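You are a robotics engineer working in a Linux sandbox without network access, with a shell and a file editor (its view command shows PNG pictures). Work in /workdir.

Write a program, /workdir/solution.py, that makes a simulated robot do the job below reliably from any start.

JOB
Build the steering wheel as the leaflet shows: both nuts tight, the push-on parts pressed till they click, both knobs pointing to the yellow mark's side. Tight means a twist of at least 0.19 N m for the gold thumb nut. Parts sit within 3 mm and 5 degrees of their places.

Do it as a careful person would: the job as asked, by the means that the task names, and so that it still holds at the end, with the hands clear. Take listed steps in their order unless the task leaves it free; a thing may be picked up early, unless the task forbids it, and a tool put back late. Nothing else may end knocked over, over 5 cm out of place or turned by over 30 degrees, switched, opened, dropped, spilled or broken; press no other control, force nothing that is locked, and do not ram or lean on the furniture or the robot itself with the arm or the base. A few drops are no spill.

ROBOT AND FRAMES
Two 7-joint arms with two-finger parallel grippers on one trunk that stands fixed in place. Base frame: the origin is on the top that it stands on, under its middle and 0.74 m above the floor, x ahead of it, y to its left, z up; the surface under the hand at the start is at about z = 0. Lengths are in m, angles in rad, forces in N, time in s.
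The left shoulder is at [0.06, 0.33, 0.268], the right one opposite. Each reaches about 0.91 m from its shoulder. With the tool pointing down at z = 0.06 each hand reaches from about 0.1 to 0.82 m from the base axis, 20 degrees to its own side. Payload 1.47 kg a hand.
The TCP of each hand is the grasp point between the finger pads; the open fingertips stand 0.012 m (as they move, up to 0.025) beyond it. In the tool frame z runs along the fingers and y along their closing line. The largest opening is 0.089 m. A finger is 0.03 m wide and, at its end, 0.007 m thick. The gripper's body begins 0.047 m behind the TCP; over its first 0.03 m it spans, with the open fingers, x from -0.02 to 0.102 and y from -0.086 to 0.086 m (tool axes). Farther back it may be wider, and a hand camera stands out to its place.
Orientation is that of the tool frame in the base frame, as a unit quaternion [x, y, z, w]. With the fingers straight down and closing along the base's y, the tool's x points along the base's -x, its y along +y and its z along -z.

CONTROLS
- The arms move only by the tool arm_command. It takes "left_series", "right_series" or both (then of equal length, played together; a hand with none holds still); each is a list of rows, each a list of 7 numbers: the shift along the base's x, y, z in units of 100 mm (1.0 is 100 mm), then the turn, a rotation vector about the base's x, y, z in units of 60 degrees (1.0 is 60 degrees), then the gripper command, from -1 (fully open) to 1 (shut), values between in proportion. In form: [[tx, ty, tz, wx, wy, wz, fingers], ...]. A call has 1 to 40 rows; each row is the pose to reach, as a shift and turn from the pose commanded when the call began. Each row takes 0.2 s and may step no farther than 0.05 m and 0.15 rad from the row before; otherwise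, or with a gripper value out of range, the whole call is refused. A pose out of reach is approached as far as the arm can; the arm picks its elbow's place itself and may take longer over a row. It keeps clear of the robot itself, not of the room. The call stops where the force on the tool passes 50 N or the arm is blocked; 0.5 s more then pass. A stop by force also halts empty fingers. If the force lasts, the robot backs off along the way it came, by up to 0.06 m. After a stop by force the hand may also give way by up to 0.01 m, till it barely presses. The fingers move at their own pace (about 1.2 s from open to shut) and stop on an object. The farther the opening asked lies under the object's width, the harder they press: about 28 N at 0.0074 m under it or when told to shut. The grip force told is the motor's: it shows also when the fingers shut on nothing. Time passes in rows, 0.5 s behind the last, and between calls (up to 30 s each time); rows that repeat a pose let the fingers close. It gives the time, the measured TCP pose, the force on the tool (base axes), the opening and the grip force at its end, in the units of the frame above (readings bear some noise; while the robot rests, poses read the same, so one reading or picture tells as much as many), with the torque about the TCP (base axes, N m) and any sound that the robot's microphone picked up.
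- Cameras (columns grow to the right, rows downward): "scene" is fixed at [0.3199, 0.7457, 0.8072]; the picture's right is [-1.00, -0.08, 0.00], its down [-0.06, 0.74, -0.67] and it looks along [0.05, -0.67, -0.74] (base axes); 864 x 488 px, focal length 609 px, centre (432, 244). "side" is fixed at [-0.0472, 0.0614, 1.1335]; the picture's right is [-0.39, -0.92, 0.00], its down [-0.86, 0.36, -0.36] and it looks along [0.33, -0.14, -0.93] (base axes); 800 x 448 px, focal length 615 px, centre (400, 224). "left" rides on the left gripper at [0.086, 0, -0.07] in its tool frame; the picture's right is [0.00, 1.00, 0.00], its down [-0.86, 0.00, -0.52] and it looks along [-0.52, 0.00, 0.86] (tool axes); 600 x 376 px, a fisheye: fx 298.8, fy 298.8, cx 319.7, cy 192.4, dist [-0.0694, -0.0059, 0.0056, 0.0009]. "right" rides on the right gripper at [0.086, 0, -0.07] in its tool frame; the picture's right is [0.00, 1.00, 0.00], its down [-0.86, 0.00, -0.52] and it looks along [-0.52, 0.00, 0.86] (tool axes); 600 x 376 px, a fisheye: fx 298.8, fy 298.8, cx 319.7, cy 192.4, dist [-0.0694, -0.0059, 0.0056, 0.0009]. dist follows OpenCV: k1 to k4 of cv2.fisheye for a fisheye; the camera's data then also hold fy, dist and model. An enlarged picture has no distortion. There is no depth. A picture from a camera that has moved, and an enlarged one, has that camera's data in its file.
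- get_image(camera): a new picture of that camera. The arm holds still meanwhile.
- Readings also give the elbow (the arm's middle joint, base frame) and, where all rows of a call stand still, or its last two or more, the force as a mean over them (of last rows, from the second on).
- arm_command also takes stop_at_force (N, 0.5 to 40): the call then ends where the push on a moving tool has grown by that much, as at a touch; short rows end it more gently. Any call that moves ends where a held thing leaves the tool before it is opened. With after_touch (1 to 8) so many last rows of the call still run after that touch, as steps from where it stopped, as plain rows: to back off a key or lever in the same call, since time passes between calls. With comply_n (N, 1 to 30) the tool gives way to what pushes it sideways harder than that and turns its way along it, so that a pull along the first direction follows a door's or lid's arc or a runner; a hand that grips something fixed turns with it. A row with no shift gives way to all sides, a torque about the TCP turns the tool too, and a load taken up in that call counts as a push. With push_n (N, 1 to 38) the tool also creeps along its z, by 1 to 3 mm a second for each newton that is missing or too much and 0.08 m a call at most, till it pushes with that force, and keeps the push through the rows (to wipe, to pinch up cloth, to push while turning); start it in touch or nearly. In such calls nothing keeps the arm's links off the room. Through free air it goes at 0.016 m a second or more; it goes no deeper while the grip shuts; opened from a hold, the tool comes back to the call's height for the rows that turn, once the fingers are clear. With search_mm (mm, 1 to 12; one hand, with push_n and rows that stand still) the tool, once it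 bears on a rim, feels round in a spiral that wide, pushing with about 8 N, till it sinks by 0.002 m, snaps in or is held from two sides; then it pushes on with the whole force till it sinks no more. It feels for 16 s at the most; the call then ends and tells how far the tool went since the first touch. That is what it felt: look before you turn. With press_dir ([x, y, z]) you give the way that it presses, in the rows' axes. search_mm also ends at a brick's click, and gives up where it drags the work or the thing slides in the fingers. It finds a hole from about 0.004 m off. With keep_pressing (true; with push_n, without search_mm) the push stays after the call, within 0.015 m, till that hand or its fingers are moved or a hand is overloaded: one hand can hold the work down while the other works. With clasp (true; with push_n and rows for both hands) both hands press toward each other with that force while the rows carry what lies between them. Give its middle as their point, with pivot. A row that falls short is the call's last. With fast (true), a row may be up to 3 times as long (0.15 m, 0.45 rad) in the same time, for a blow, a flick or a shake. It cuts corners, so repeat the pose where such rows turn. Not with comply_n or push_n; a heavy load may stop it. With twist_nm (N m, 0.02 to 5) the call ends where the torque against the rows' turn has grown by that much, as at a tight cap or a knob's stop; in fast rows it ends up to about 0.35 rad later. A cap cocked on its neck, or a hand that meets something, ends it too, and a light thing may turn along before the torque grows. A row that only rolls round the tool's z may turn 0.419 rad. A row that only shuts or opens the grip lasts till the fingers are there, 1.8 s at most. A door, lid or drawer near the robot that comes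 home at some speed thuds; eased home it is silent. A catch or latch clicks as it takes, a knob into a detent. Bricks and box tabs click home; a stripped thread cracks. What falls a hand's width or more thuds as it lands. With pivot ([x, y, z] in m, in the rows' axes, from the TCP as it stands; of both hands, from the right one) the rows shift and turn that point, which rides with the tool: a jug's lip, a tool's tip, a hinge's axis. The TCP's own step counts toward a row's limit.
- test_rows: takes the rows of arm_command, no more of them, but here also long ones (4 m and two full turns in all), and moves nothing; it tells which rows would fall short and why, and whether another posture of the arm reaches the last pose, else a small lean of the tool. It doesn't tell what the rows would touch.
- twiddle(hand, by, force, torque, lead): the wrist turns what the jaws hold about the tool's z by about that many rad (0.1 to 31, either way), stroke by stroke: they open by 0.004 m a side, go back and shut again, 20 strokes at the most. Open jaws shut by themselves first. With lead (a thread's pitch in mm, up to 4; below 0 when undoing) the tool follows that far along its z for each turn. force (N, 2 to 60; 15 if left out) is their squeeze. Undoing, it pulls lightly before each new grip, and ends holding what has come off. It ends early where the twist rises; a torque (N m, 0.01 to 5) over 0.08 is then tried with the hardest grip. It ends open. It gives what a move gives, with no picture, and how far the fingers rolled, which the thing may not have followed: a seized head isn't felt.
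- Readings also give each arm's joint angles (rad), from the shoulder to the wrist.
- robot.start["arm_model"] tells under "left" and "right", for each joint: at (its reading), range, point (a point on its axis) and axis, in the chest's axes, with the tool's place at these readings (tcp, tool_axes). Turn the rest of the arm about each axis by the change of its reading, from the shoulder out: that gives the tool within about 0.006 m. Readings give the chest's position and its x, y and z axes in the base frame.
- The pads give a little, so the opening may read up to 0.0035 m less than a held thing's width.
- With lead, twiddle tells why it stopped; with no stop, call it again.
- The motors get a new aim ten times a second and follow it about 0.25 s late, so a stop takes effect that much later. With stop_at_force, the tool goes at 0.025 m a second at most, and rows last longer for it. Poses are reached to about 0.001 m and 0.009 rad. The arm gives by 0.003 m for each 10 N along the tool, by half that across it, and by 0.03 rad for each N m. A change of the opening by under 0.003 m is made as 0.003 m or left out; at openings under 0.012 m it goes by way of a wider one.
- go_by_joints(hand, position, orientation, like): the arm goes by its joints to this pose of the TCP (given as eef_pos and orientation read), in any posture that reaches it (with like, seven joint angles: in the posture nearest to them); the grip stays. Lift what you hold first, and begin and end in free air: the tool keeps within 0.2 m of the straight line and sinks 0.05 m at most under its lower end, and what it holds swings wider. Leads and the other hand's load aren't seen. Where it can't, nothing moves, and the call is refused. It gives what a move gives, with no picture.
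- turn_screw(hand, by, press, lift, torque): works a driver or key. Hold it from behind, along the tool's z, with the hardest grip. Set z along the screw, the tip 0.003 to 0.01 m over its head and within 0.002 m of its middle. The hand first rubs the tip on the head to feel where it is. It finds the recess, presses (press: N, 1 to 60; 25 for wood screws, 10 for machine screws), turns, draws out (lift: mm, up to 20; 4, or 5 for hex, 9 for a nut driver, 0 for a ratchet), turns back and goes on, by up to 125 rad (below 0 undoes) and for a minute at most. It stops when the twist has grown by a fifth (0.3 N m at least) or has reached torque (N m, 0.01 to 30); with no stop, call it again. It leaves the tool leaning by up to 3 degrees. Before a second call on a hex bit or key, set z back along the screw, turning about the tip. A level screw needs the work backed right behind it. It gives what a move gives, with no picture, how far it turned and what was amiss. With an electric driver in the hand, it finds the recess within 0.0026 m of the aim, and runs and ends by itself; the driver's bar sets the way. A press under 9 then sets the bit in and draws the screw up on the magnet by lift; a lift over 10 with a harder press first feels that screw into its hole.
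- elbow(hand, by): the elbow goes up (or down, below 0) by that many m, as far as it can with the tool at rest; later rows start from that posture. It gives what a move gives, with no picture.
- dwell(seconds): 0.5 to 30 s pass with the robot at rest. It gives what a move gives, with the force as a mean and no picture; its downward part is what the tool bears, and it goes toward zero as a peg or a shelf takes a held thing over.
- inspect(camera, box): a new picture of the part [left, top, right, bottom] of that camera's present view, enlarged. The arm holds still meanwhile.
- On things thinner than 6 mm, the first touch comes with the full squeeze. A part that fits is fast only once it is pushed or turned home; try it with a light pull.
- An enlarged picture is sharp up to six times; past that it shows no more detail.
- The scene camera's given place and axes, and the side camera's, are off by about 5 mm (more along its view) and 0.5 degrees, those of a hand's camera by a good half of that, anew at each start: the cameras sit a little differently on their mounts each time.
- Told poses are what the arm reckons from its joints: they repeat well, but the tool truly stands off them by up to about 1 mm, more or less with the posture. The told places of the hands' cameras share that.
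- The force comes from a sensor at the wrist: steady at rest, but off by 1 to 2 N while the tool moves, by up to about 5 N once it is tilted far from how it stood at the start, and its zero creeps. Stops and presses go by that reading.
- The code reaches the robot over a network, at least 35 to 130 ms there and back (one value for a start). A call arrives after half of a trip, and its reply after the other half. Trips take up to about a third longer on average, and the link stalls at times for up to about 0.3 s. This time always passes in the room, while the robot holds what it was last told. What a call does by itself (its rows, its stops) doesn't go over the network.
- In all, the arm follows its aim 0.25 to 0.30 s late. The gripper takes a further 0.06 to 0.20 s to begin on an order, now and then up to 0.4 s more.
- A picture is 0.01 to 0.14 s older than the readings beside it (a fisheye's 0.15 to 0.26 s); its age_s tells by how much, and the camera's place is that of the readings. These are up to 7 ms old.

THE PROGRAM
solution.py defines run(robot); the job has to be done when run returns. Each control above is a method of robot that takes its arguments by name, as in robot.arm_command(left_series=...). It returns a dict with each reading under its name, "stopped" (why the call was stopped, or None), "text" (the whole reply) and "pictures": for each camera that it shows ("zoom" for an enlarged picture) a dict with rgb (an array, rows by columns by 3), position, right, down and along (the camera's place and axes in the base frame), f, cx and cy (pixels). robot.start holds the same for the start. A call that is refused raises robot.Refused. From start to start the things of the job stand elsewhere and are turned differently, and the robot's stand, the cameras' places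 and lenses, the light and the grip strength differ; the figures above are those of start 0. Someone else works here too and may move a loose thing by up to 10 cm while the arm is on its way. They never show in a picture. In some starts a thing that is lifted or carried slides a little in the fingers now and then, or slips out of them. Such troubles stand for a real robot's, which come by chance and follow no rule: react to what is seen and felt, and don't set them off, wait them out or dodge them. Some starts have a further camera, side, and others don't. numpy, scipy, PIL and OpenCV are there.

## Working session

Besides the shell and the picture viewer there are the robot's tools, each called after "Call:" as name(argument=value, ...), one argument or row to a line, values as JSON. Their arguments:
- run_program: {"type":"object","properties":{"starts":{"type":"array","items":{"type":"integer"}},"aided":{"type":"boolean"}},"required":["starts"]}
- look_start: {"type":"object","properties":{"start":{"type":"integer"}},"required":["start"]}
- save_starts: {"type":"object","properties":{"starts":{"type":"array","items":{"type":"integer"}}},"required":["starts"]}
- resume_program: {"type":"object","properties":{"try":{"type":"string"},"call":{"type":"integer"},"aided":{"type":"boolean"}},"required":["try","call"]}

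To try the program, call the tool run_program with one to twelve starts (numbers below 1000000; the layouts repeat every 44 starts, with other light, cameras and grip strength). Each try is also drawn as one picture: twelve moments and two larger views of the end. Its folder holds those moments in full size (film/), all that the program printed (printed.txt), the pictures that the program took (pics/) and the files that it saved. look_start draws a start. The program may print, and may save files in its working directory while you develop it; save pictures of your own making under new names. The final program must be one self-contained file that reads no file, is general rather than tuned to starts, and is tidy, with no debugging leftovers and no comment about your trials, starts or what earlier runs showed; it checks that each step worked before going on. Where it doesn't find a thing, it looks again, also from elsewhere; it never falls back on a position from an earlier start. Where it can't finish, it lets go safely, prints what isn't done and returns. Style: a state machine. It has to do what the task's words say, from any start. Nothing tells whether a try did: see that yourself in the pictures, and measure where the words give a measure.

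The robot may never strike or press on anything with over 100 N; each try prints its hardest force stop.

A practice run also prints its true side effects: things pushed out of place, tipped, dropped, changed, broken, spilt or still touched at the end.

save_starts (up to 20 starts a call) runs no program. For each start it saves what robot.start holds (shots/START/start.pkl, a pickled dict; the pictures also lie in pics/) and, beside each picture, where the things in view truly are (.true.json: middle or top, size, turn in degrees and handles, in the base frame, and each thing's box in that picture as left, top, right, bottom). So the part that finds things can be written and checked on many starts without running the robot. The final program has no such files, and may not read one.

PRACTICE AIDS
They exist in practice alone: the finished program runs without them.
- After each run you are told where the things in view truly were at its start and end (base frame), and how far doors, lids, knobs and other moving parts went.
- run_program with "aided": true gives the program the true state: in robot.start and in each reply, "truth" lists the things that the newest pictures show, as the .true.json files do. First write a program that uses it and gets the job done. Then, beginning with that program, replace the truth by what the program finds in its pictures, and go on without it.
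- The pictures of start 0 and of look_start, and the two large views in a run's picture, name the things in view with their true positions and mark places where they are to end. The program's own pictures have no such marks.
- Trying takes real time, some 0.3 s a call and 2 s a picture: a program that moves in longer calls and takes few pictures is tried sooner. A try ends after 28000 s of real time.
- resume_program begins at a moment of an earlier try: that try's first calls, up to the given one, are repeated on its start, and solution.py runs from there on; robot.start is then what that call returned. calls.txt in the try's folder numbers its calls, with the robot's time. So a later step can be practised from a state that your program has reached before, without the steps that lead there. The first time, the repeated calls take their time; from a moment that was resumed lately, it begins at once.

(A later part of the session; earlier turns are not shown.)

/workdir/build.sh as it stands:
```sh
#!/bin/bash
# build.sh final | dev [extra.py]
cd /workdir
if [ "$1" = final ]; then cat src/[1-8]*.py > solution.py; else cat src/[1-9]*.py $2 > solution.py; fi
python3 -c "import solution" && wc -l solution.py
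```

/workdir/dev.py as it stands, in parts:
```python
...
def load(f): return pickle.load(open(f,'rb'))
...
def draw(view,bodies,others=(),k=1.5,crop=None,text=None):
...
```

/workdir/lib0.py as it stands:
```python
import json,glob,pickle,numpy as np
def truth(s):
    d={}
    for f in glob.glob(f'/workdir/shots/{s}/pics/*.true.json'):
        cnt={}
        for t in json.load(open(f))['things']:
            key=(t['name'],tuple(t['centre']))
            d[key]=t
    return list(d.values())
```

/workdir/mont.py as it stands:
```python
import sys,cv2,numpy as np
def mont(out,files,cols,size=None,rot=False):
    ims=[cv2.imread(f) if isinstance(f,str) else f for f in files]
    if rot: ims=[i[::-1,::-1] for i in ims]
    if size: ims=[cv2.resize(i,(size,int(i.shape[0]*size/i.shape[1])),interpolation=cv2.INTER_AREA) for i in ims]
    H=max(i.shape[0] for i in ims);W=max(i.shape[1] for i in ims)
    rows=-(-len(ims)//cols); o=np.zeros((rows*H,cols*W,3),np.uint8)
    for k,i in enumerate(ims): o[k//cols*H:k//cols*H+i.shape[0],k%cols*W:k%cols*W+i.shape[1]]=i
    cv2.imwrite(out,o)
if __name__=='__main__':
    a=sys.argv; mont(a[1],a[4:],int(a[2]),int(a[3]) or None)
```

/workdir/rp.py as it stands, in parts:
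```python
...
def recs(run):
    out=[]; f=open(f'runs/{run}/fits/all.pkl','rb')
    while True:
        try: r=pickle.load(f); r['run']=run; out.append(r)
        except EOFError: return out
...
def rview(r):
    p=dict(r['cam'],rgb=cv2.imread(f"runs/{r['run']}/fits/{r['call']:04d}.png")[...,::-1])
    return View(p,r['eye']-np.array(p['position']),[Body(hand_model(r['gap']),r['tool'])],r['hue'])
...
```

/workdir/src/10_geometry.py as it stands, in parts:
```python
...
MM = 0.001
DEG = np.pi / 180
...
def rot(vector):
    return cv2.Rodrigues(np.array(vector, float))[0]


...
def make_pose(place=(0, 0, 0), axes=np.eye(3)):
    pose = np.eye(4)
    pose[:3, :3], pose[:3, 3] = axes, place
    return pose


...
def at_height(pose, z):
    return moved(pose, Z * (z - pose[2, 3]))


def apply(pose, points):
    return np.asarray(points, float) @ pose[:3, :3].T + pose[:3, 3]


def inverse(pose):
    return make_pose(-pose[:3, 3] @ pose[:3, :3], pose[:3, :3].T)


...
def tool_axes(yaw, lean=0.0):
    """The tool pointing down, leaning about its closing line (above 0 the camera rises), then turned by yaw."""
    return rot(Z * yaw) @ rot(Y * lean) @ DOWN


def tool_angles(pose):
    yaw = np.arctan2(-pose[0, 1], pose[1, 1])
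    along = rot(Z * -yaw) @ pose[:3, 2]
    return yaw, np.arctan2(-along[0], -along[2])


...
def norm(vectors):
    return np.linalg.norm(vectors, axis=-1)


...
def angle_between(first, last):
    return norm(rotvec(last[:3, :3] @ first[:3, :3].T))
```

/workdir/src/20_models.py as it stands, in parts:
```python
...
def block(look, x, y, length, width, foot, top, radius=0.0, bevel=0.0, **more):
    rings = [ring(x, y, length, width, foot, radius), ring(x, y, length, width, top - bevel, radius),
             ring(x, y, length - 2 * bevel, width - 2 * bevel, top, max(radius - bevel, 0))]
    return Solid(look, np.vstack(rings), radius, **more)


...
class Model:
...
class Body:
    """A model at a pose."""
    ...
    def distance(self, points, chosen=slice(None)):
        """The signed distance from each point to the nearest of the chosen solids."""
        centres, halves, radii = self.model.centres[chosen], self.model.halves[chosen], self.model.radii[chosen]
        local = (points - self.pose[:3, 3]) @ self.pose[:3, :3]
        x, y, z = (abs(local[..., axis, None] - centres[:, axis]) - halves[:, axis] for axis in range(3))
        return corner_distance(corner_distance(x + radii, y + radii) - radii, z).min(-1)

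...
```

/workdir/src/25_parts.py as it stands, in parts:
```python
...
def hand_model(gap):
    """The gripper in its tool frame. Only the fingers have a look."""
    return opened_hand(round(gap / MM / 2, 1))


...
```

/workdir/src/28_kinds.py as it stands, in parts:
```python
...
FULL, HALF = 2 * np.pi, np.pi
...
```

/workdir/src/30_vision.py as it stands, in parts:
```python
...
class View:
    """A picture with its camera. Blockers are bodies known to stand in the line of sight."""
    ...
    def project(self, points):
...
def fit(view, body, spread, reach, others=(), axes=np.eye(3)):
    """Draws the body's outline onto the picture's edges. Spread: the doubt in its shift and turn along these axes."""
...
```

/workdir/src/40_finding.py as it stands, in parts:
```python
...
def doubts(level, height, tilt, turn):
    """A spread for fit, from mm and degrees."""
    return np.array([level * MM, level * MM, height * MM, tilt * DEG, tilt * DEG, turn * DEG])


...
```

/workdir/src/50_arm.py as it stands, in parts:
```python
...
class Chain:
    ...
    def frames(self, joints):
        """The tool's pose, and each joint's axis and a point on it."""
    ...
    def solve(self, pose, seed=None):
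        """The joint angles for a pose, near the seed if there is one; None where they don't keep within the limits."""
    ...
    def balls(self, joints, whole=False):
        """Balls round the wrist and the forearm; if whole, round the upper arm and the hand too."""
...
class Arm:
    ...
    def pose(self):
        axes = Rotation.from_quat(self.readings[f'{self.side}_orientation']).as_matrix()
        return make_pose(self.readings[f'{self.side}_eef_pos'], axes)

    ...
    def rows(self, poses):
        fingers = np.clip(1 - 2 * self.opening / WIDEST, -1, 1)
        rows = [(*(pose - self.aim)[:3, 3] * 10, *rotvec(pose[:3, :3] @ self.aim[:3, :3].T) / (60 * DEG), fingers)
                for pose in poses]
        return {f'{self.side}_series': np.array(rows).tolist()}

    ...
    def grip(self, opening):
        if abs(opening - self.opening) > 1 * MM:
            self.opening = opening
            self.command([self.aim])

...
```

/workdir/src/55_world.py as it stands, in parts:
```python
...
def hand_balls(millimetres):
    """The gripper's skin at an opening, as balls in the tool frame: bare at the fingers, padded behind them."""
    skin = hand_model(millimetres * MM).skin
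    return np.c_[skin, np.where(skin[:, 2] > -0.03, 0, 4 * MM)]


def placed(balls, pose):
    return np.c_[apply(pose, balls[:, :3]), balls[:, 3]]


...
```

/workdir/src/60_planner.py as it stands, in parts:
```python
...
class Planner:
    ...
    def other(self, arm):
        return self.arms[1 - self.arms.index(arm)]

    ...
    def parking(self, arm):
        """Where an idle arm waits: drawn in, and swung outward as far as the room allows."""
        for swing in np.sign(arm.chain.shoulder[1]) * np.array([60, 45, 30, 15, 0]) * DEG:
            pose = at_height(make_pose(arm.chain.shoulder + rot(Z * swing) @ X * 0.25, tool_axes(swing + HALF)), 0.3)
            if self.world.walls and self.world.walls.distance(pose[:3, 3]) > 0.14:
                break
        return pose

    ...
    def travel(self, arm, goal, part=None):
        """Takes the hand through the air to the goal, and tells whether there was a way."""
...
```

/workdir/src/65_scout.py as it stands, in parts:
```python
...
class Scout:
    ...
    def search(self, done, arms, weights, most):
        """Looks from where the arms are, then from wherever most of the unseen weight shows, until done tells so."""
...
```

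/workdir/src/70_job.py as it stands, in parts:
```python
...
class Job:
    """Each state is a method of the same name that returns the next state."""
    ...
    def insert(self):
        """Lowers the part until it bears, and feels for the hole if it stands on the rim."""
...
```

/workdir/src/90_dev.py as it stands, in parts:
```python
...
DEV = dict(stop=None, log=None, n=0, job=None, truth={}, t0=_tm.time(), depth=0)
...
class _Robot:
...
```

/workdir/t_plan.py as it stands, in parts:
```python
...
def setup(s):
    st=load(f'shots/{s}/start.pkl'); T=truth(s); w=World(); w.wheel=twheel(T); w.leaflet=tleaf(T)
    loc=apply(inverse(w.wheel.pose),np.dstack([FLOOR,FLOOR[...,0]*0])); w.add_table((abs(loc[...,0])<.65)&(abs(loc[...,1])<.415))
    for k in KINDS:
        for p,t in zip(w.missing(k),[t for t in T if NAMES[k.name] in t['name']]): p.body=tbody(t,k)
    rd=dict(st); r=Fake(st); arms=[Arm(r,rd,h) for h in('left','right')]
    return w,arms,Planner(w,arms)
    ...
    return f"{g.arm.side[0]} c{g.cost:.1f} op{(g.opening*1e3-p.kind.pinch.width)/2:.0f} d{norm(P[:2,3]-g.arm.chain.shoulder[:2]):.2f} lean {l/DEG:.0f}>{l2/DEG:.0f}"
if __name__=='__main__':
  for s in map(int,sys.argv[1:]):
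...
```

View /workdir/v/a.png

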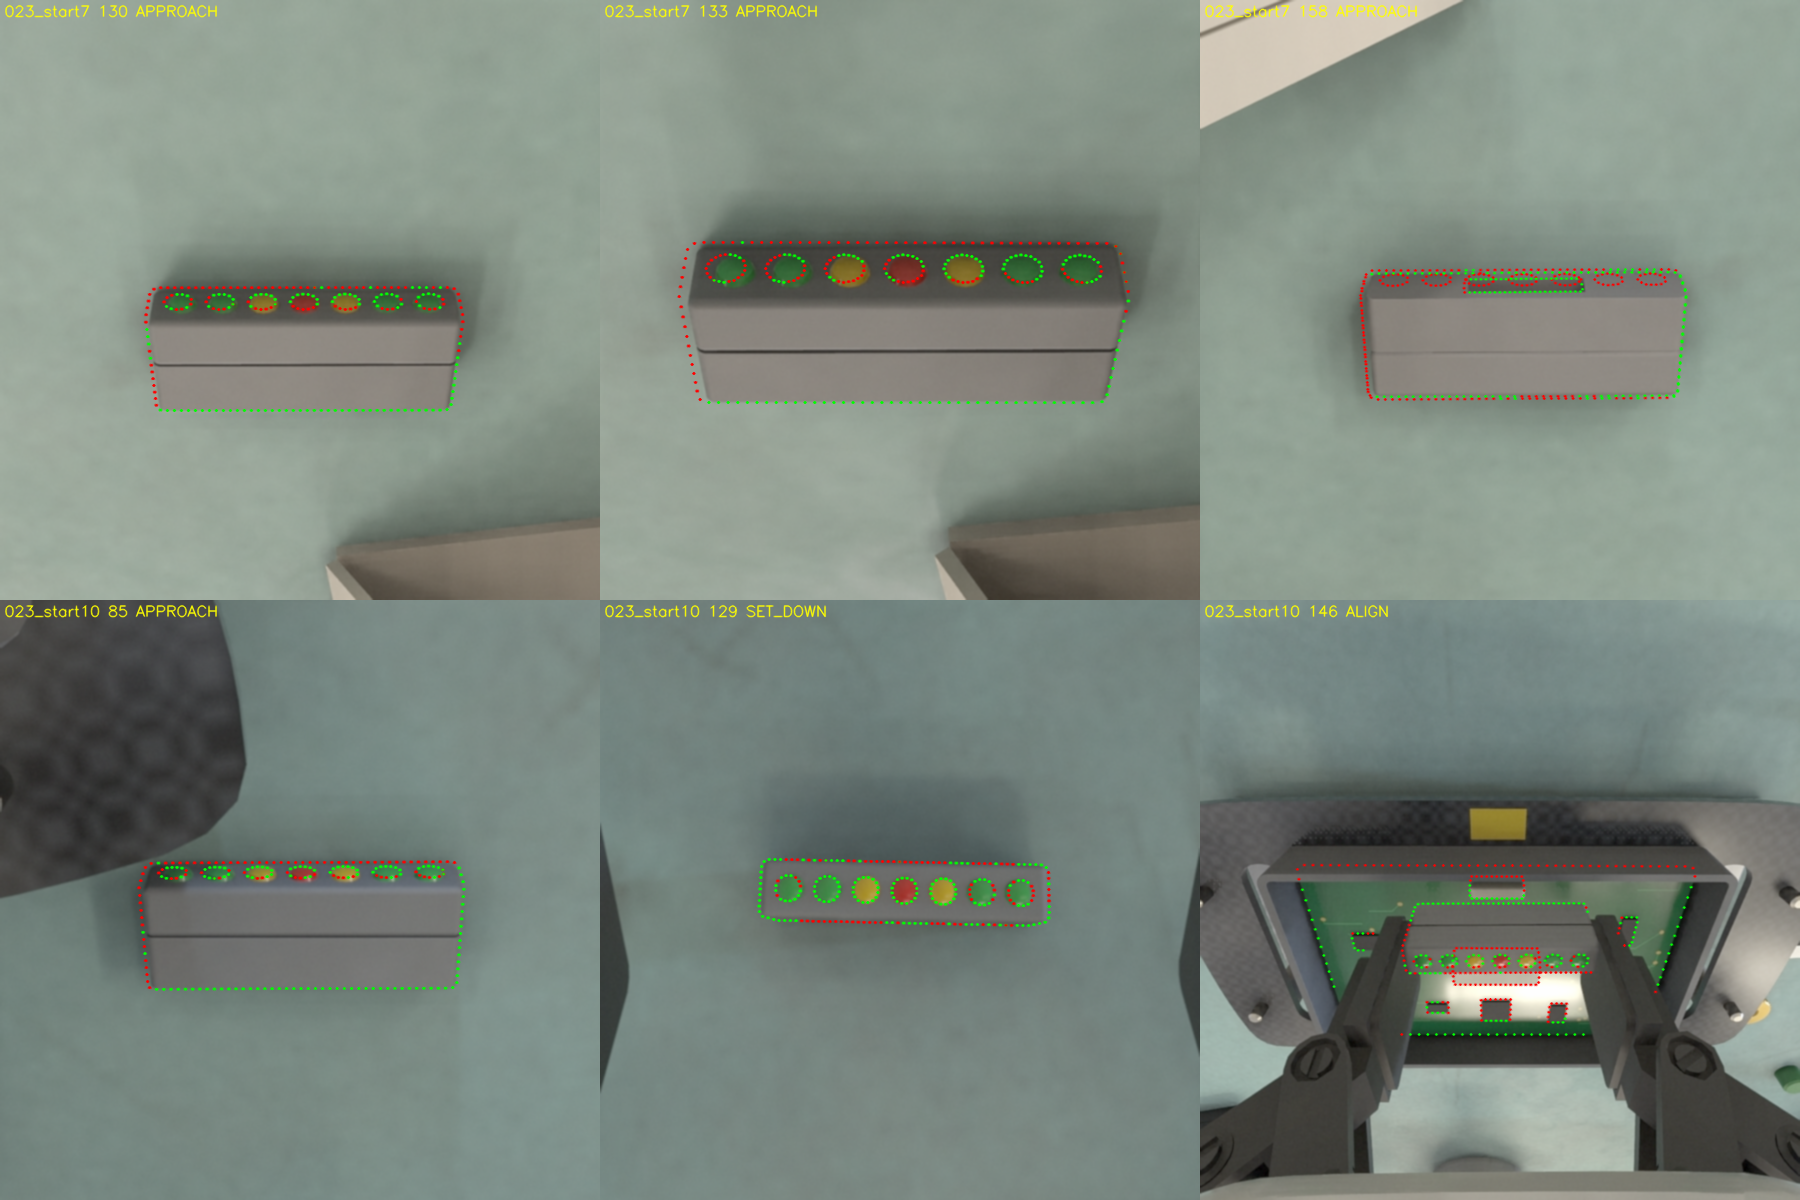

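```bash
cd /workdir; cat > t_cal.py <<'E'
from rp import *
out=[]
for run in('023_start10','023_start7'):
    R=[r for r in recs(run) if r['fn']=='fit'][:2]
    for r in R:
        v=rview(r); v.blockers=[]; m=fit(v,Body(hand_model(r['gap']),r['tool']),doubts(4,4,.01,.01),5*MM,axes=r['tool'][:3,:3])
        print(r['gap'],apply(inverse(r['tool']),m.body.pose[:3,3])*1e3,m.support,r['cam']['f'])
        out.append(draw(v,[m.body],[],1.5)[300:750])
mont('v/a.png',out,2)
E
python3 t_cal.py
```

```text
0.0547 [-1.92  0.45 -0.1 ] 0.8140160030538669 336.2
0.0547 [ 1.76  0.56 -2.13] 0.8281049004389129 333.3
0.0548 [-3.47  1.08 -1.02] 0.8119397852179695 336.2
0.0548 [ 0.33 -2.48  0.89] 0.8307237373473392 327.6
```

View /workdir/v/a.png

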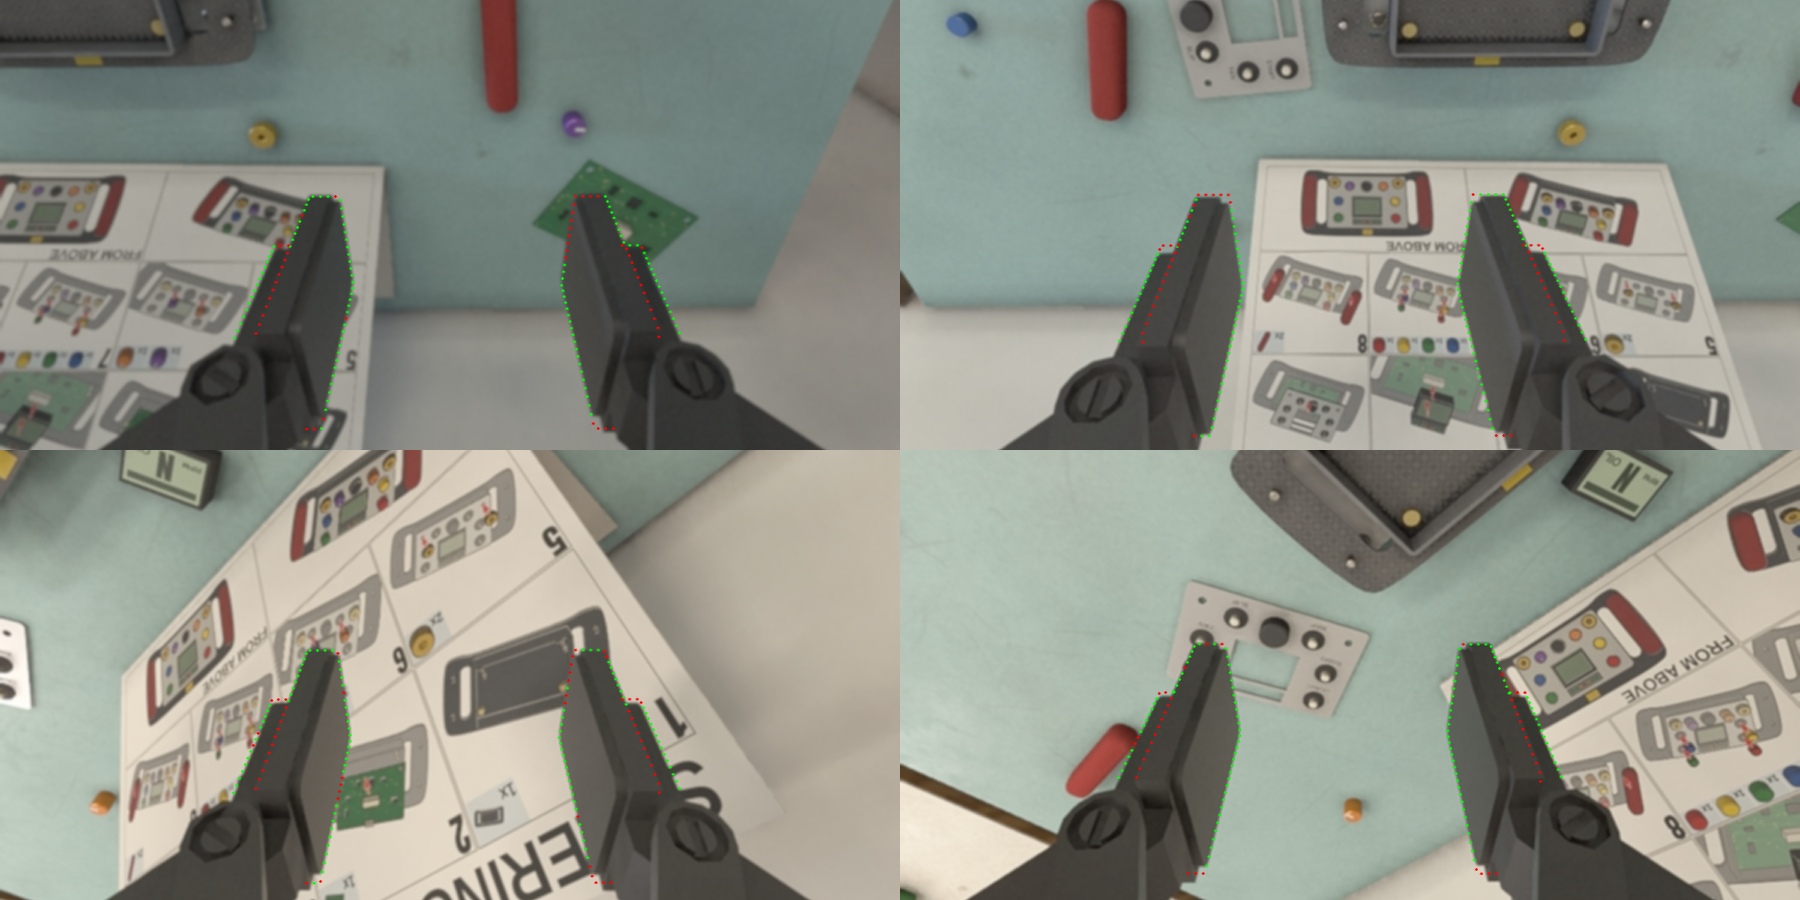

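```bash
cd /workdir; cat > x/self.py <<'E'
def run(robot):
    job=Job(_Robot(robot)); DEV['job']=job; pl=job.planner
    seed=int(abs(robot.start['left_eef_pos'][0])*1e4); rng=np.random.default_rng(seed)
    job.world.walls=Body(Model(block(None,3000,0,10,10,0,10)),np.eye(4))
    out=[]; t0=_tm.time()
    for arm in job.arms:
        arm.grip(0.04)
    for arm in job.arms:
        idle=pl.other(arm); pl.travel(idle,pl.parking(idle)); sg=np.sign(arm.chain.shoulder[1])
        home=make_pose((0.3,0.2*sg,0.33),tool_axes(HALF)); pl.travel(arm,home); n=0
        while n<70 and _tm.time()-t0<(420 if arm is job.arms[0] else 840):
            ob=rng.choice(3); O=np.array([(0,0,0),(0.06,0.33*sg,0),(0.06,-0.33*sg,0)][ob],float)
            a=rng.uniform(-90,90)*DEG if ob<2 else sg*rng.uniform(-10,90)*DEG; d=rot(Z*a)@X
            z=rng.choice([0.03,0.03,0.12]); lean=rng.choice([0,0,-20,-35,30,45,60])*DEG; R=tool_axes(rng.uniform(-HALF,HALF),lean)
            line=[make_pose(O+d*r+Z*z,R) for r in np.arange(0.29,0.045,-0.01)]
            q=arm.chain.solve(line[0])
            if q is None: continue
            if arm.chain.solve(line[8],q) is None: continue
            via=[arm.chain.frames(j)[0] for j in np.linspace(arm.joints,q,12)[1:-1]]
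            if max(angle_between(arm.aim,p) for p in via+line[:1])>3: continue
            tx=robot.test_rows(**arm.rows(via+line))['text']; n+=1
            out.append(dict(side=arm.side,ob=ob,line=line,nvia=len(via),q=q,text=tx,idle=idle.joints))
            _pk.dump(out,open('self.pkl','wb'))
    print(len(out),_tm.time()-t0)
E
./build.sh dev x/self.py
```

```text
1875 solution.py
```

Call:
run_program(
  starts=[0,9,10],
  aided=true,
)

```text
start 0: the program ran to its end; ended at 25 s after 146 calls; force stops 0; side effects: none; picture: runs/024_start0/film.png
truly, at the start (base frame, m): green circuit board middle [0.413, 0.314, 0.006], turned 72.0 degrees; aluminium face plate middle [0.402, -0.335, 0.008], turned -35.0 degrees; dash display middle [0.185, 0.231, 0.01], turned 9.0 degrees; shift light bar middle [0.482, -0.043, 0.006], turned 89.0 degrees; gold thumb nut middle [0.298, 0.093, 0.008], turned 76.0 degrees; gold thumb nut middle [0.24, -0.334, 0.008], turned 11.0 degrees; orange knob middle [0.209, -0.484, 0.009], turned -69.0 degrees; purple knob middle [0.215, 0.16, 0.009], turned -30.0 degrees; red button cap middle [0.164, -0.377, 0.007], turned 44.0 degrees; yellow button cap middle [0.375, -0.485, 0.007], turned 113.0 degrees; green button cap middle [0.271, -0.13, 0.007], turned 101.0 degrees; blue button cap middle [0.232, -0.116, 0.007], turned -101.0 degrees; red hand grip middle [0.57, 0.22, 0.01], turned 123.0 degrees; red hand grip middle [0.593, -0.371, 0.01], turned 0.0 degrees; carbon wheel plate middle [0.381, -0.07, 0.044], turned -90.0 degrees; leaflet middle [0.652, -0.074, 0.133], turned -89.0 degrees
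truly, at the end (base frame, m): green circuit board middle [0.413, 0.314, 0.006], turned 72.0 degrees; aluminium face plate middle [0.402, -0.335, 0.008], turned -35.0 degrees; dash display middle [0.185, 0.231, 0.01], turned 9.0 degrees; shift light bar middle [0.482, -0.043, 0.006], turned 89.0 degrees; gold thumb nut middle [0.298, 0.093, 0.008], turned 76.0 degrees; gold thumb nut middle [0.24, -0.334, 0.008], turned 11.0 degrees; orange knob middle [0.209, -0.484, 0.009], turned -69.0 degrees; purple knob middle [0.215, 0.16, 0.009], turned -30.0 degrees; red button cap middle [0.164, -0.377, 0.007], turned 44.0 degrees; yellow button cap middle [0.375, -0.485, 0.007], turned 113.0 degrees; green button cap middle [0.271, -0.13, 0.007], turned 101.0 degrees; blue button cap middle [0.232, -0.116, 0.007], turned -101.0 degrees; red hand grip middle [0.57, 0.22, 0.01], turned 123.0 degrees; red hand grip middle [0.593, -0.371, 0.01], turned 0.0 degrees; carbon wheel plate middle [0.381, -0.07, 0.044], turned -90.0 degrees; leaflet middle [0.652, -0.074, 0.133], turned -89.0 degrees
140 283.0922849178314

start 9: the program ran to its end; ended at 27 s after 146 calls; force stops 0; side effects: none; picture: runs/024_start9/film.png
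truly, at the start (base frame, m): green circuit board middle [0.383, 0.481, 0.006], turned 113.0 degrees; aluminium face plate middle [0.346, -0.15, 0.008], turned 105.0 degrees; dash display middle [0.169, 0.301, 0.01], turned -179.0 degrees; shift light bar middle [0.145, 0.174, 0.006], turned 77.0 degrees; gold thumb nut middle [0.449, 0.039, 0.008], turned 86.0 degrees; gold thumb nut middle [0.164, 0.107, 0.008], turned -123.0 degrees; orange knob middle [0.551, -0.289, 0.009], turned 30.0 degrees; purple knob middle [0.392, 0.611, 0.009], turned 176.0 degrees; red button cap middle [0.475, -0.066, 0.007], turned 89.0 degrees; yellow button cap middle [0.464, 0.212, 0.007], turned -164.0 degrees; green button cap middle [0.359, -0.285, 0.007], turned -40.0 degrees; blue button cap middle [0.463, -0.149, 0.007], turned 110.0 degrees; red hand grip middle [0.537, 0.447, 0.01], turned -149.0 degrees; red hand grip middle [0.256, -0.311, 0.01], turned -109.0 degrees; leaflet middle [0.62, 0.065, 0.133], turned -89.0 degrees; carbon wheel plate middle [0.331, 0.13, 0.044], turned -90.0 degrees
truly, at the end (base frame, m): green circuit board middle [0.383, 0.481, 0.006], turned 113.0 degrees; aluminium face plate middle [0.346, -0.15, 0.008], turned 105.0 degrees; dash display middle [0.169, 0.301, 0.01], turned -179.0 degrees; shift light bar middle [0.145, 0.174, 0.006], turned 77.0 degrees; gold thumb nut middle [0.449, 0.039, 0.008], turned 86.0 degrees; gold thumb nut middle [0.164, 0.107, 0.008], turned -123.0 degrees; orange knob middle [0.551, -0.289, 0.009], turned 30.0 degrees; purple knob middle [0.392, 0.611, 0.009], turned 176.0 degrees; red button cap middle [0.475, -0.066, 0.007], turned 89.0 degrees; yellow button cap middle [0.464, 0.212, 0.007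], turned -164.0 degrees; green button cap middle [0.359, -0.285, 0.007], turned -40.0 degrees; blue button cap middle [0.463, -0.149, 0.007], turned 110.0 degrees; red hand grip middle [0.537, 0.447, 0.01], turned -149.0 degrees; red hand grip middle [0.256, -0.311, 0.01], turned -109.0 degrees; carbon wheel plate middle [0.331, 0.13, 0.044], turned -90.0 degrees
140 288.0773639678955

start 10: the program ran to its end; ended at 30 s after 146 calls; force stops 0; side effects: none; picture: runs/024_start10/film.png
truly, at the start (base frame, m): green circuit board middle [0.656, 0.437, 0.006], turned -121.0 degrees; aluminium face plate middle [0.416, -0.232, 0.008], turned 5.0 degrees; dash display middle [0.127, 0.221, 0.01], turned 106.0 degrees; shift light bar middle [0.309, 0.146, 0.006], turned -10.0 degrees; gold thumb nut middle [0.295, -0.186, 0.008], turned 177.0 degrees; gold thumb nut middle [0.538, 0.085, 0.008], turned -88.0 degrees; orange knob middle [0.259, -0.454, 0.009], turned -41.0 degrees; purple knob middle [0.53, 0.376, 0.009], turned -6.0 degrees; red button cap middle [0.665, -0.273, 0.007], turned -1.0 degrees; yellow button cap middle [0.253, -0.11, 0.007], turned -159.0 degrees; green button cap middle [0.202, -0.257, 0.007], turned -83.0 degrees; blue button cap middle [0.426, -0.47, 0.007], turned 150.0 degrees; red hand grip middle [0.457, 0.305, 0.01], turned -86.0 degrees; red hand grip middle [0.462, -0.352, 0.01], turned 77.0 degrees; carbon wheel plate middle [0.381, -0.02, 0.044], turned -90.0 degrees; leaflet middle [0.672, -0.017, 0.133], turned -91.0 degrees
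truly, at the end (base frame, m): green circuit board middle [0.656, 0.437, 0.006], turned -121.0 degrees; aluminium face plate middle [0.416, -0.232, 0.008], turned 5.0 degrees; dash display middle [0.127, 0.221, 0.01], turned 106.0 degrees; shift light bar middle [0.309, 0.146, 0.006], turned -10.0 degrees; gold thumb nut middle [0.295, -0.186, 0.008], turned 177.0 degrees; gold thumb nut middle [0.538, 0.085, 0.008], turned -88.0 degrees; orange knob middle [0.259, -0.454, 0.009], turned -41.0 degrees; purple knob middle [0.53, 0.376, 0.009], turned -6.0 degrees; red button cap middle [0.665, -0.273, 0.007], turned -1.0 degrees; yellow button cap middle [0.253, -0.11, 0.007], turned -159.0 degrees; green button cap middle [0.202, -0.257, 0.007], turned -83.0 degrees; blue button cap middle [0.426, -0.47, 0.007], turned 150.0 degrees; red hand grip middle [0.457, 0.305, 0.01], turned -86.0 degrees; red hand grip middle [0.462, -0.352, 0.01], turned 77.0 degrees; carbon wheel plate middle [0.381, -0.02, 0.044], turned -90.0 degrees
140 291.5385277271271
```

```bash
cd /workdir; cat > t_self.py <<'E'
from t_plan import *
import re
D=[]
for s in(0,9,10):
    w,arms,pl=setup(s)
    for d in load(f'runs/024_start{s}/self.pkl'):
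        arm=arms[d['side']=='right']; d['arm']=arm
        m=re.search(r'fall short: rows? (\d+)',d['text']); d['row']=int(m.group(1))-1-d['nvia'] if m else 25
        m=re.search(r'\(row \d+: ([^;]*)',d['text']); d['why']=m.group(1) if m else 'ok'; D.append(d)
if __name__=='__main__':
    print(collections.Counter((d['ob'],re.sub(r'\d','',d['why'])[:50],d['row']<1) for d in D))
    print(D[3]['text'][:600])
    names=['flange']*2+['col']*2+['plug']*2+['shoulder']*2+['post','boom','mast']
    for ob in range(3):
        print('OB',ob)
        for d in D:
            if d['ob']!=ob or d['row']<1 or 'meet' not in d['why']: continue
            arm=d['arm']; P=d['line'][d['row']-1]; q=d['q']
            for p in d['line'][:d['row']]:
                q2=arm.chain.solve(p,q); q=q if q2 is None else q2
            hb=placed(hand_balls(40),P); hb[:,3]=0; lb=arm.chain.balls(q); st=w.stand
            def cl(b):
                ds=np.array([(st.distance(b[:,:3],[i])-b[:,3]) for i in range(11)]); i,j=np.unravel_index(ds.argmin(),ds.shape); return ds.min()*1e3,names[i],j
            h=cl(hb); l=cl(lb)
            d['h'],d['l'],d['ok']=h,l,q2 is not None; d['hp']=hand_balls(40)[h[2],:3]*1e3
        L=[d for d in D if d['ob']==ob and 'h' in d]
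        for d in sorted(L,key=lambda d:-min(d['h'][0],d['l'][0]))[::max(len(L)//22,1)]:
            P=d['line'][d['row']-1]; print(d['side'][0],np.round(P[:3,3]*1e3),np.round(np.array(tool_angles(P))/DEG),'hand %.0f %s'%d['h'][:2],np.round(d['hp']),'limb %.0f %s %d'%d['l'],d['ok'],d['why'][19:])
E
python3 t_self.py
```

```text
Counter({(1, "the arm would meet the robot's body", False): 105, (2, 'the arm would meet the other arm', False): 98, (0, "the arm would meet the robot's body", False): 89, (2, "the arm would meet the robot's body", False): 52, (0, 'the arm would meet the other arm', True): 32, (2, 'the arm would meet the other arm', True): 15, (2, "the arm would meet the robot's body", True): 6, (1, 'joint  at its end ( is at the shoulder)', False): 5, (1, "the arm would meet the robot's body", True): 4, (1, 'joint ,  at its end ( is at the shoulder)', False): 4, (0, 'ok', False): 4, (2, 'joint  at its end ( is at the shoulder)', True): 2, (0, 'joint  at its end ( is at the shoulder)', False): 1, (0, 'the arm would meet the other arm', False): 1, (2, 'joint ,  at its end ( is at the shoulder)', False): 1, (0, "the arm would meet the robot's body", True): 1})
left hand would fall short: row 27, 28, 29, 30, 31, 32, 33, 34, 35 (row 27: the arm would meet the robot's body; short by 0.008 m and 0.0 rad; no clear posture reaches the last pose from here)
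OB 0
l [ 240. -100.   30.] [ 81. -35.] hand 85 shoulder [  29.   43. -190.] limb 54 shoulder 9 True the other arm
r [ 65. -62. 120.] [107.  30.] hand 11 boom [-15. -20.  -7.] limb 31 mast 0 False the robot's body
l [52. 61. 30.] [-141.  -35.] hand 1 post [-15.  20.  24.] limb 26 shoulder 2 True the robot's body
l [104.  37. 120.] [-113.   60.] hand -1 boom [-52. -45. -78.] limb 1 mast 2 True the robot's body
l [ 65. -63.  30.] [12. 45.] hand -3 boom [ 29.  52. -52.] limb 76 boom 7 True the robot's body
r [88. 16. 30.] [143. -20.] hand -9 boom [-23.  52. -58.] limb 58 boom 7 True the robot's body
l [106. -30.  30.] [77. 60.] hand -11 post [ 15.  71. -30.] limb 115 shoulder 3 False the robot's body
l [ 58. -82.  30.] [30. 60.] hand -12 post [ 15.  71. -30.] limb 71 boom 7 True the robot's body
l [108.  72.  30.] [28. -0.] hand -12 boom [ 85. -14. -73.] limb 31 shoulder 2 True the robot's body
r [ 80. 115.  30.] [-75.  60.] hand -14 boom [  13.  -52. -120.] limb 26 boom 7 False the robot's body
r [69. 14. 30.] [-171.   -0.] hand -15 boom [-23.   0. -65.] limb 45 mast 0 True the robot's body
l [80. -1. 30.] [-163.   -0.] hand -15 boom [-23. -17. -65.] limb 47 boom 7 True the robot's body
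l [ 71. -36.  30.] [165.  -0.] hand -15 boom [-23. -17. -65.] limb 44 mast 0 True the robot's body
l [ 71. -55.  30.] [-165.   -0.] hand -15 boom [-23. -52. -65.] limb 44 mast 1 True the robot's body
l [67. 44. 30.] [177.  -0.] hand -15 boom [-23.  35. -65.] limb 47 boom 7 True the robot's body
r [ 60. -37. 120.] [77. -0.] hand -16 boom [-15.  27.  24.] limb 42 mast 9 True the robot's body
l [103. -39.  30.] [-103.  -20.] hand -17 boom [ -3. -71. -72.] limb 27 mast 0 True the robot's body
r [ 80.  -9. 120.] [ 68. -35.] hand -17 boom [15. 27. 17.] limb 66 shoulder 9 False the robot's body
r [109.  17.  30.] [-63. -20.] hand -17 post [ 15. -71. -38.] limb 45 boom 7 True the robot's body
r [100.   7.  30.] [-44. -20.] hand -19 post [ 29. -52. -45.] limb 25 mast 9 True the robot's body
r [110.  -1.  30.] [113.  45.] hand -22 post [-15.  71. -47.] limb 25 mast 2 True the robot's body
l [136. 222. 120.] [-131.   60.] hand 25 col [ 15. -71. -30.] limb -23 mast 9 True the robot's body
l [ 92. 106. 120.] [-145.   30.] hand 13 mast [ -38.  -17. -190.] limb -33 mast 9 True the robot's body
OB 1
r [ 175. -294.   30.] [76. 45.] hand 22 flange [ 9. 27. 24.] limb 87 shoulder 2 False the robot's body
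r [ 157. -383.  120.] [13. 60.] hand 19 col [15. 27. 24.] limb 166 shoulder 3 False the robot's body
l [127. 475. 120.] [175.  60.] hand 18 shoulder [ 15.  71. -80.] limb 20 shoulder 1 True the robot's body
r [ 125. -241.   30.] [-9. 45.] hand 13 flange [ -2. -34.  15.] limb 74 shoulder 2 False the robot's body
l [159. 316.  30.] [160. -35.] hand 11 flange [-15.  20.  24.] limb 24 shoulder 2 True the robot's body
r [  77. -418.   30.] [101. -35.] hand 8 flange [-15. -20.  24.] limb 16 shoulder 2 True the robot's body
r [  99. -443.   30.] [-152.   45.] hand 4 col [ 15. -71. -30.] limb 22 shoulder 2 True the robot's body
l [100. 250.  30.] [ 96. -35.] hand 4 flange [-9. 27. 24.] limb 13 shoulder 2 True the robot's body
r [  85. -416.   30.] [ 82. -35.] hand 3 flange [-3. 27. 24.] limb 12 shoulder 2 True the robot's body
l [129. 416. 120.] [-78. -35.] hand 3 shoulder [-59. -45. -78.] limb 29 shoulder 1 True the robot's body
l [132. 246. 120.] [ 75. -35.] hand -1 shoulder [-59.  45. -78.] limb 25 shoulder 1 True the robot's body
l [109. 503.  30.] [-170.   45.] hand 40 col [-15.  71. -80.] limb -3 shoulder 2 True the robot's body
l [198. 430.  30.] [-83.  45.] hand 28 col [-15. -71. -80.] limb -4 shoulder 2 False the robot's body
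l [125. 218. 120.] [27. 30.] hand -7 shoulder [ 15.  71. -80.] limb -3 shoulder 0 True the robot's body
l [120. 171.  30.] [-149.  -20.] hand 41 shoulder [ -13.  -52. -173.] limb -7 shoulder 1 False the robot's body
l [ 89. 467.  30.] [170. -35.] hand 18 col [-15.  71. -30.] limb -7 shoulder 1 True the robot's body
l [197. 299. 120.] [70. -0.] hand -7 shoulder [ 15.  71. -80.] limb -8 shoulder 0 False the robot's body
r [ 199. -410.  120.] [-57.  -0.] hand -7 shoulder [ 110.  -14. -125.] limb -8 shoulder 0 False the robot's body
r [ 159. -378.   30.] [126. -20.] hand 15 flange [-15.  27.  24.] limb -8 shoulder 1 False the robot's body
l [177. 236.  30.] [ 56. -20.] hand 27 col [-15.  71. -30.] limb -8 shoulder 1 False the robot's body
l [209. 343. 120.] [-96.  30.] hand 2 shoulder [ 15. -71. -80.] limb -10 shoulder 0 False the robot's body
r [ 185. -366.  120.] [103.  -0.] hand -10 shoulder [-15.  71. -80.] limb -8 shoulder 0 False the robot's body
l [ 90. 425.  30.] [-75. -20.] hand 4 flange [-15. -27.  24.] limb -11 shoulder 1 False the robot's body
l [104. 431.  30.] [130.  30.] hand 6 col [ 15.  71. -30.] limb -12 shoulder 1 False the robot's body
r [ 149. -285.   30.] [-142.  -20.] hand 12 flange [-15. -20.  24.] limb -14 shoulder 1 False the robot's body
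r [  80. -428.   30.] [119. -20.] hand 9 flange [-15. -27.  24.] limb -15 shoulder 1 False the robot's body
r [ 203. -402.  120.] [98. 60.] hand 4 shoulder [  13.   52. -120.] limb -19 shoulder 1 False the robot's body
OB 2
l [ 151. -163.   30.] [-113.   -0.] hand 67 shoulder [ -59.  -15. -122.] limb 67 shoulder 7 True the other arm
l [ 125. -141.  120.] [132.  -0.] hand 58 shoulder [ 15.  71. -80.] limb 74 mast 3 True the other arm
l [ 269. -143.   30.] [-109.   30.] hand 81 shoulder [ -29.  -43. -190.] limb 55 shoulder 9 True the other arm
r [217. 206. 120.] [-143.   -0.] hand 53 shoulder [-15. -71. -80.] limb 77 shoulder 7 True the other arm
l [ 198. -200.   30.] [83. -0.] hand 52 shoulder [ 110.   14. -125.] limb 67 shoulder 7 True the other arm
l [ 207. -226.   30.] [176.  -0.] hand 49 shoulder [ -59.   45. -122.] limb 57 shoulder 7 True the other arm
r [221. 249.  30.] [-65.  -0.] hand 44 shoulder [ 110.  -14. -125.] limb 57 shoulder 7 True the other arm
r [283. 274.  30.] [-56. -20.] hand 60 shoulder [  23.  -48. -190.] limb 41 shoulder 0 True the other arm
l [ 187. -126.   30.] [-161.   30.] hand 52 shoulder [ -23.   48. -190.] limb 40 shoulder 9 True the other arm
l [163. -70. 120.] [ 58. -20.] hand 38 boom [ 15.  71. -30.] limb 75 shoulder 9 True the other arm
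l [ 101. -134.   30.] [-145.   -0.] hand 35 boom [ 15. -71. -80.] limb 61 mast 4 True the other arm
r [164. 270.  30.] [-15.  60.] hand 30 flange [ 9. 27. 24.] limb 163 shoulder 7 True the robot's body
r [169. 280.  30.] [-44.  60.] hand 29 flange [  9. -27.  24.] limb 161 shoulder 7 True the robot's body
r [153. 254.  30.] [-15.  60.] hand 27 flange [ 9. 27. 24.] limb 159 shoulder 7 True the robot's body
l [ 208. -227.   30.] [14. -0.] hand 25 col [ 110.  -14. -125.] limb 57 shoulder 7 True the other arm
l [ 172. -286.   30.] [83. 45.] hand 22 flange [ 2. 34. 15.] limb 71 shoulder 0 True the robot's body
l [  75. -191.   30.] [-180.  -35.] hand 20 col [-15.  71. -30.] limb 61 shoulder 7 True the robot's body
l [ 100. -238.   30.] [68. 60.] hand 18 flange [ 3. 20. 24.] limb 56 boom 7 True the robot's body
l [ 152. -290.   30.] [-157.  -35.] hand 15 flange [-15.  20.  24.] limb 81 shoulder 7 True the robot's body
l [ 101. -217.   30.] [-177.  -35.] hand 14 col [-15.  71. -30.] limb 64 shoulder 7 True the robot's body
l [ 124. -254.   30.] [63. 45.] hand 12 col [110.  14. -62.] limb 86 mast 6 True the robot's body
r [166. 224.  30.] [-150.   60.] hand 22 col [ 15. -71. -55.] limb 9 mast 3 True the robot's body
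r [110. 232.  30.] [-133.   45.] hand 6 col [ 15. -71. -30.] limb 17 mast 9 True the robot's body
r [ 85. 243.  30.] [-79.  45.] hand 4 col [110.  -7. -62.] limb 44 mast 5 True the robot's body
r [187. 150.  30.] [167.  60.] hand 42 col [   0.  -52. -190.] limb -10 mast 4 True the other arm
```

```bash
cd /workdir; cat > t_self2.py <<'E'
from t_self import *
rows=[]
for d in D:
    if d['ob']!=2 or d['row']<1 or 'meet' not in d['why']: continue
    arm=d['arm']; P=d['line'][d['row']-1]; q=d['q']
    for p in d['line'][:d['row']]:
        q2=arm.chain.solve(p,q); q=q if q2 is None else q2
    w,arms,pl=None,None,None
    other=[x['arm'] for x in D if x['side']!=d['side']][0]
    T,ax,pt=other.chain.frames(d['idle'])
    segs={'col':np.linspace(pt[0]*(1,1,0),pt[0]*(1,1,0)+Z*.15,10),'sh':np.linspace(pt[0]*(1,1,0)+Z*.17,pt[0],8),'up':np.linspace(pt[1],pt[3],12)[1:],'fore':np.linspace(pt[3],pt[4],12)}
    hb=placed(hand_balls(40),P)[::2]; lb=arm.chain.balls(q)
    r={k:(norm(hb[:,None,:3]-s).min()*1e3,(norm(lb[:,None,:3]-s)-lb[:,3:]).min()*1e3) for k,s in segs.items()}
    rows.append((d['why'][19:],r,P))
for why in('the other arm',"the robot's body"):
    L=[r for r in rows if r[0]==why]; print(why,len(L))
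    A=np.array([[min(v) for v in r[1].values()] for r in L]); print(np.percentile(A,[0,10,50,90,100],axis=0))
    print(np.sort(A[:,1:].min(1)).round()[::3] if 'other' in why else np.sort(A[:,0]).round())
E
python3 t_self2.py; python3 - <<'E'
import sys; sys.path.insert(0,'/workdir')
from t_plan import *
w,arms,pl=setup(10)
a=arms[0]
for r in(.25,.3,.35,.4):
    q=a.chain.solve(at_height(make_pose(a.chain.shoulder+rot(Z*1)@X*r,tool_axes(1+HALF)),.3)); print(r,q,a.chain.frames(q)[2][3])
E
```

```text
the other arm 98
[[ 55.37  67.5   71.68 115.  ]
 [ 76.91  80.83 104.7  172.04]
 [110.03 114.03 126.28 201.2 ]
 [136.17 131.71 137.36 219.74]
 [182.46 144.55 146.78 281.66]]
[ 68.  73.  76.  80.  87.  89.  95.  97.  99. 101. 102. 104. 105. 106. 108. 108. 109. 111. 112. 113. 116. 117. 118. 119. 121. 122. 122. 124. 125. 127. 129. 130. 133.]
the robot's body 52
[[ 55.77  58.7   95.36 129.65]
 [ 62.7   71.82 122.51 172.22]
 [ 75.21  99.26 144.82 207.22]
 [ 86.61 117.33 178.75 254.08]
 [231.79 253.33 263.18 285.8 ]]
[ 56.  56.  56.  58.  62.  63.  63.  63.  66.  68.  68.  69.  70.  70.  72.  72.  73.  73.  73.  73.  73.  74.  74.  74.  75.  75.  75.  75.  76.  76.  76.  76.  76.  76.  77.  77.  78.  79.  79.
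  79.  81.  82.  83.  85.  86.  86.  87.  89. 104. 189. 195. 232.]
0.25 [-1.   -0.81  0.    2.49  0.    1.46 -0.  ] [-0.03  0.18  0.51]
0.3 [-1.   -0.62  0.    2.38  0.    1.38 -0.  ] [-0.01  0.22  0.54]
0.35 [-1.   -0.44  0.    2.26  0.    1.32 -0.  ] [0.02 0.27 0.56]
0.4 [-1.   -0.27  0.    2.11  0.    1.3  -0.  ] [0.05 0.31 0.56]
```

```bash
cd /workdir; cat > t_hand.py <<'E'
from dev import *
out=[]
for n in('g180_0','g180_40','g180_65','g90_20','g90_88','w180'):
    p=load(f'runs/021_start0/{n}.pkl'); st=p['state']; v=View(p); T=make_pose(st['left_eef_pos'],Rotation.from_quat(st['left_orientation']).as_matrix())
    im=(255*(v.rgb[...,::-1].clip(0,255)/255)**.6).astype(np.uint8).copy()
    for so in hand_model(st['left_finger_gap']).solids:
        h=cv2.convexHull(np.int32(v.project(apply(T,so.corners)))); cv2.polylines(im,[h],True,(0,255,255),1)
    out.append(im)
mont('v/a.png',out,3)
E
python3 t_hand.py
```

```text
(no output)
```

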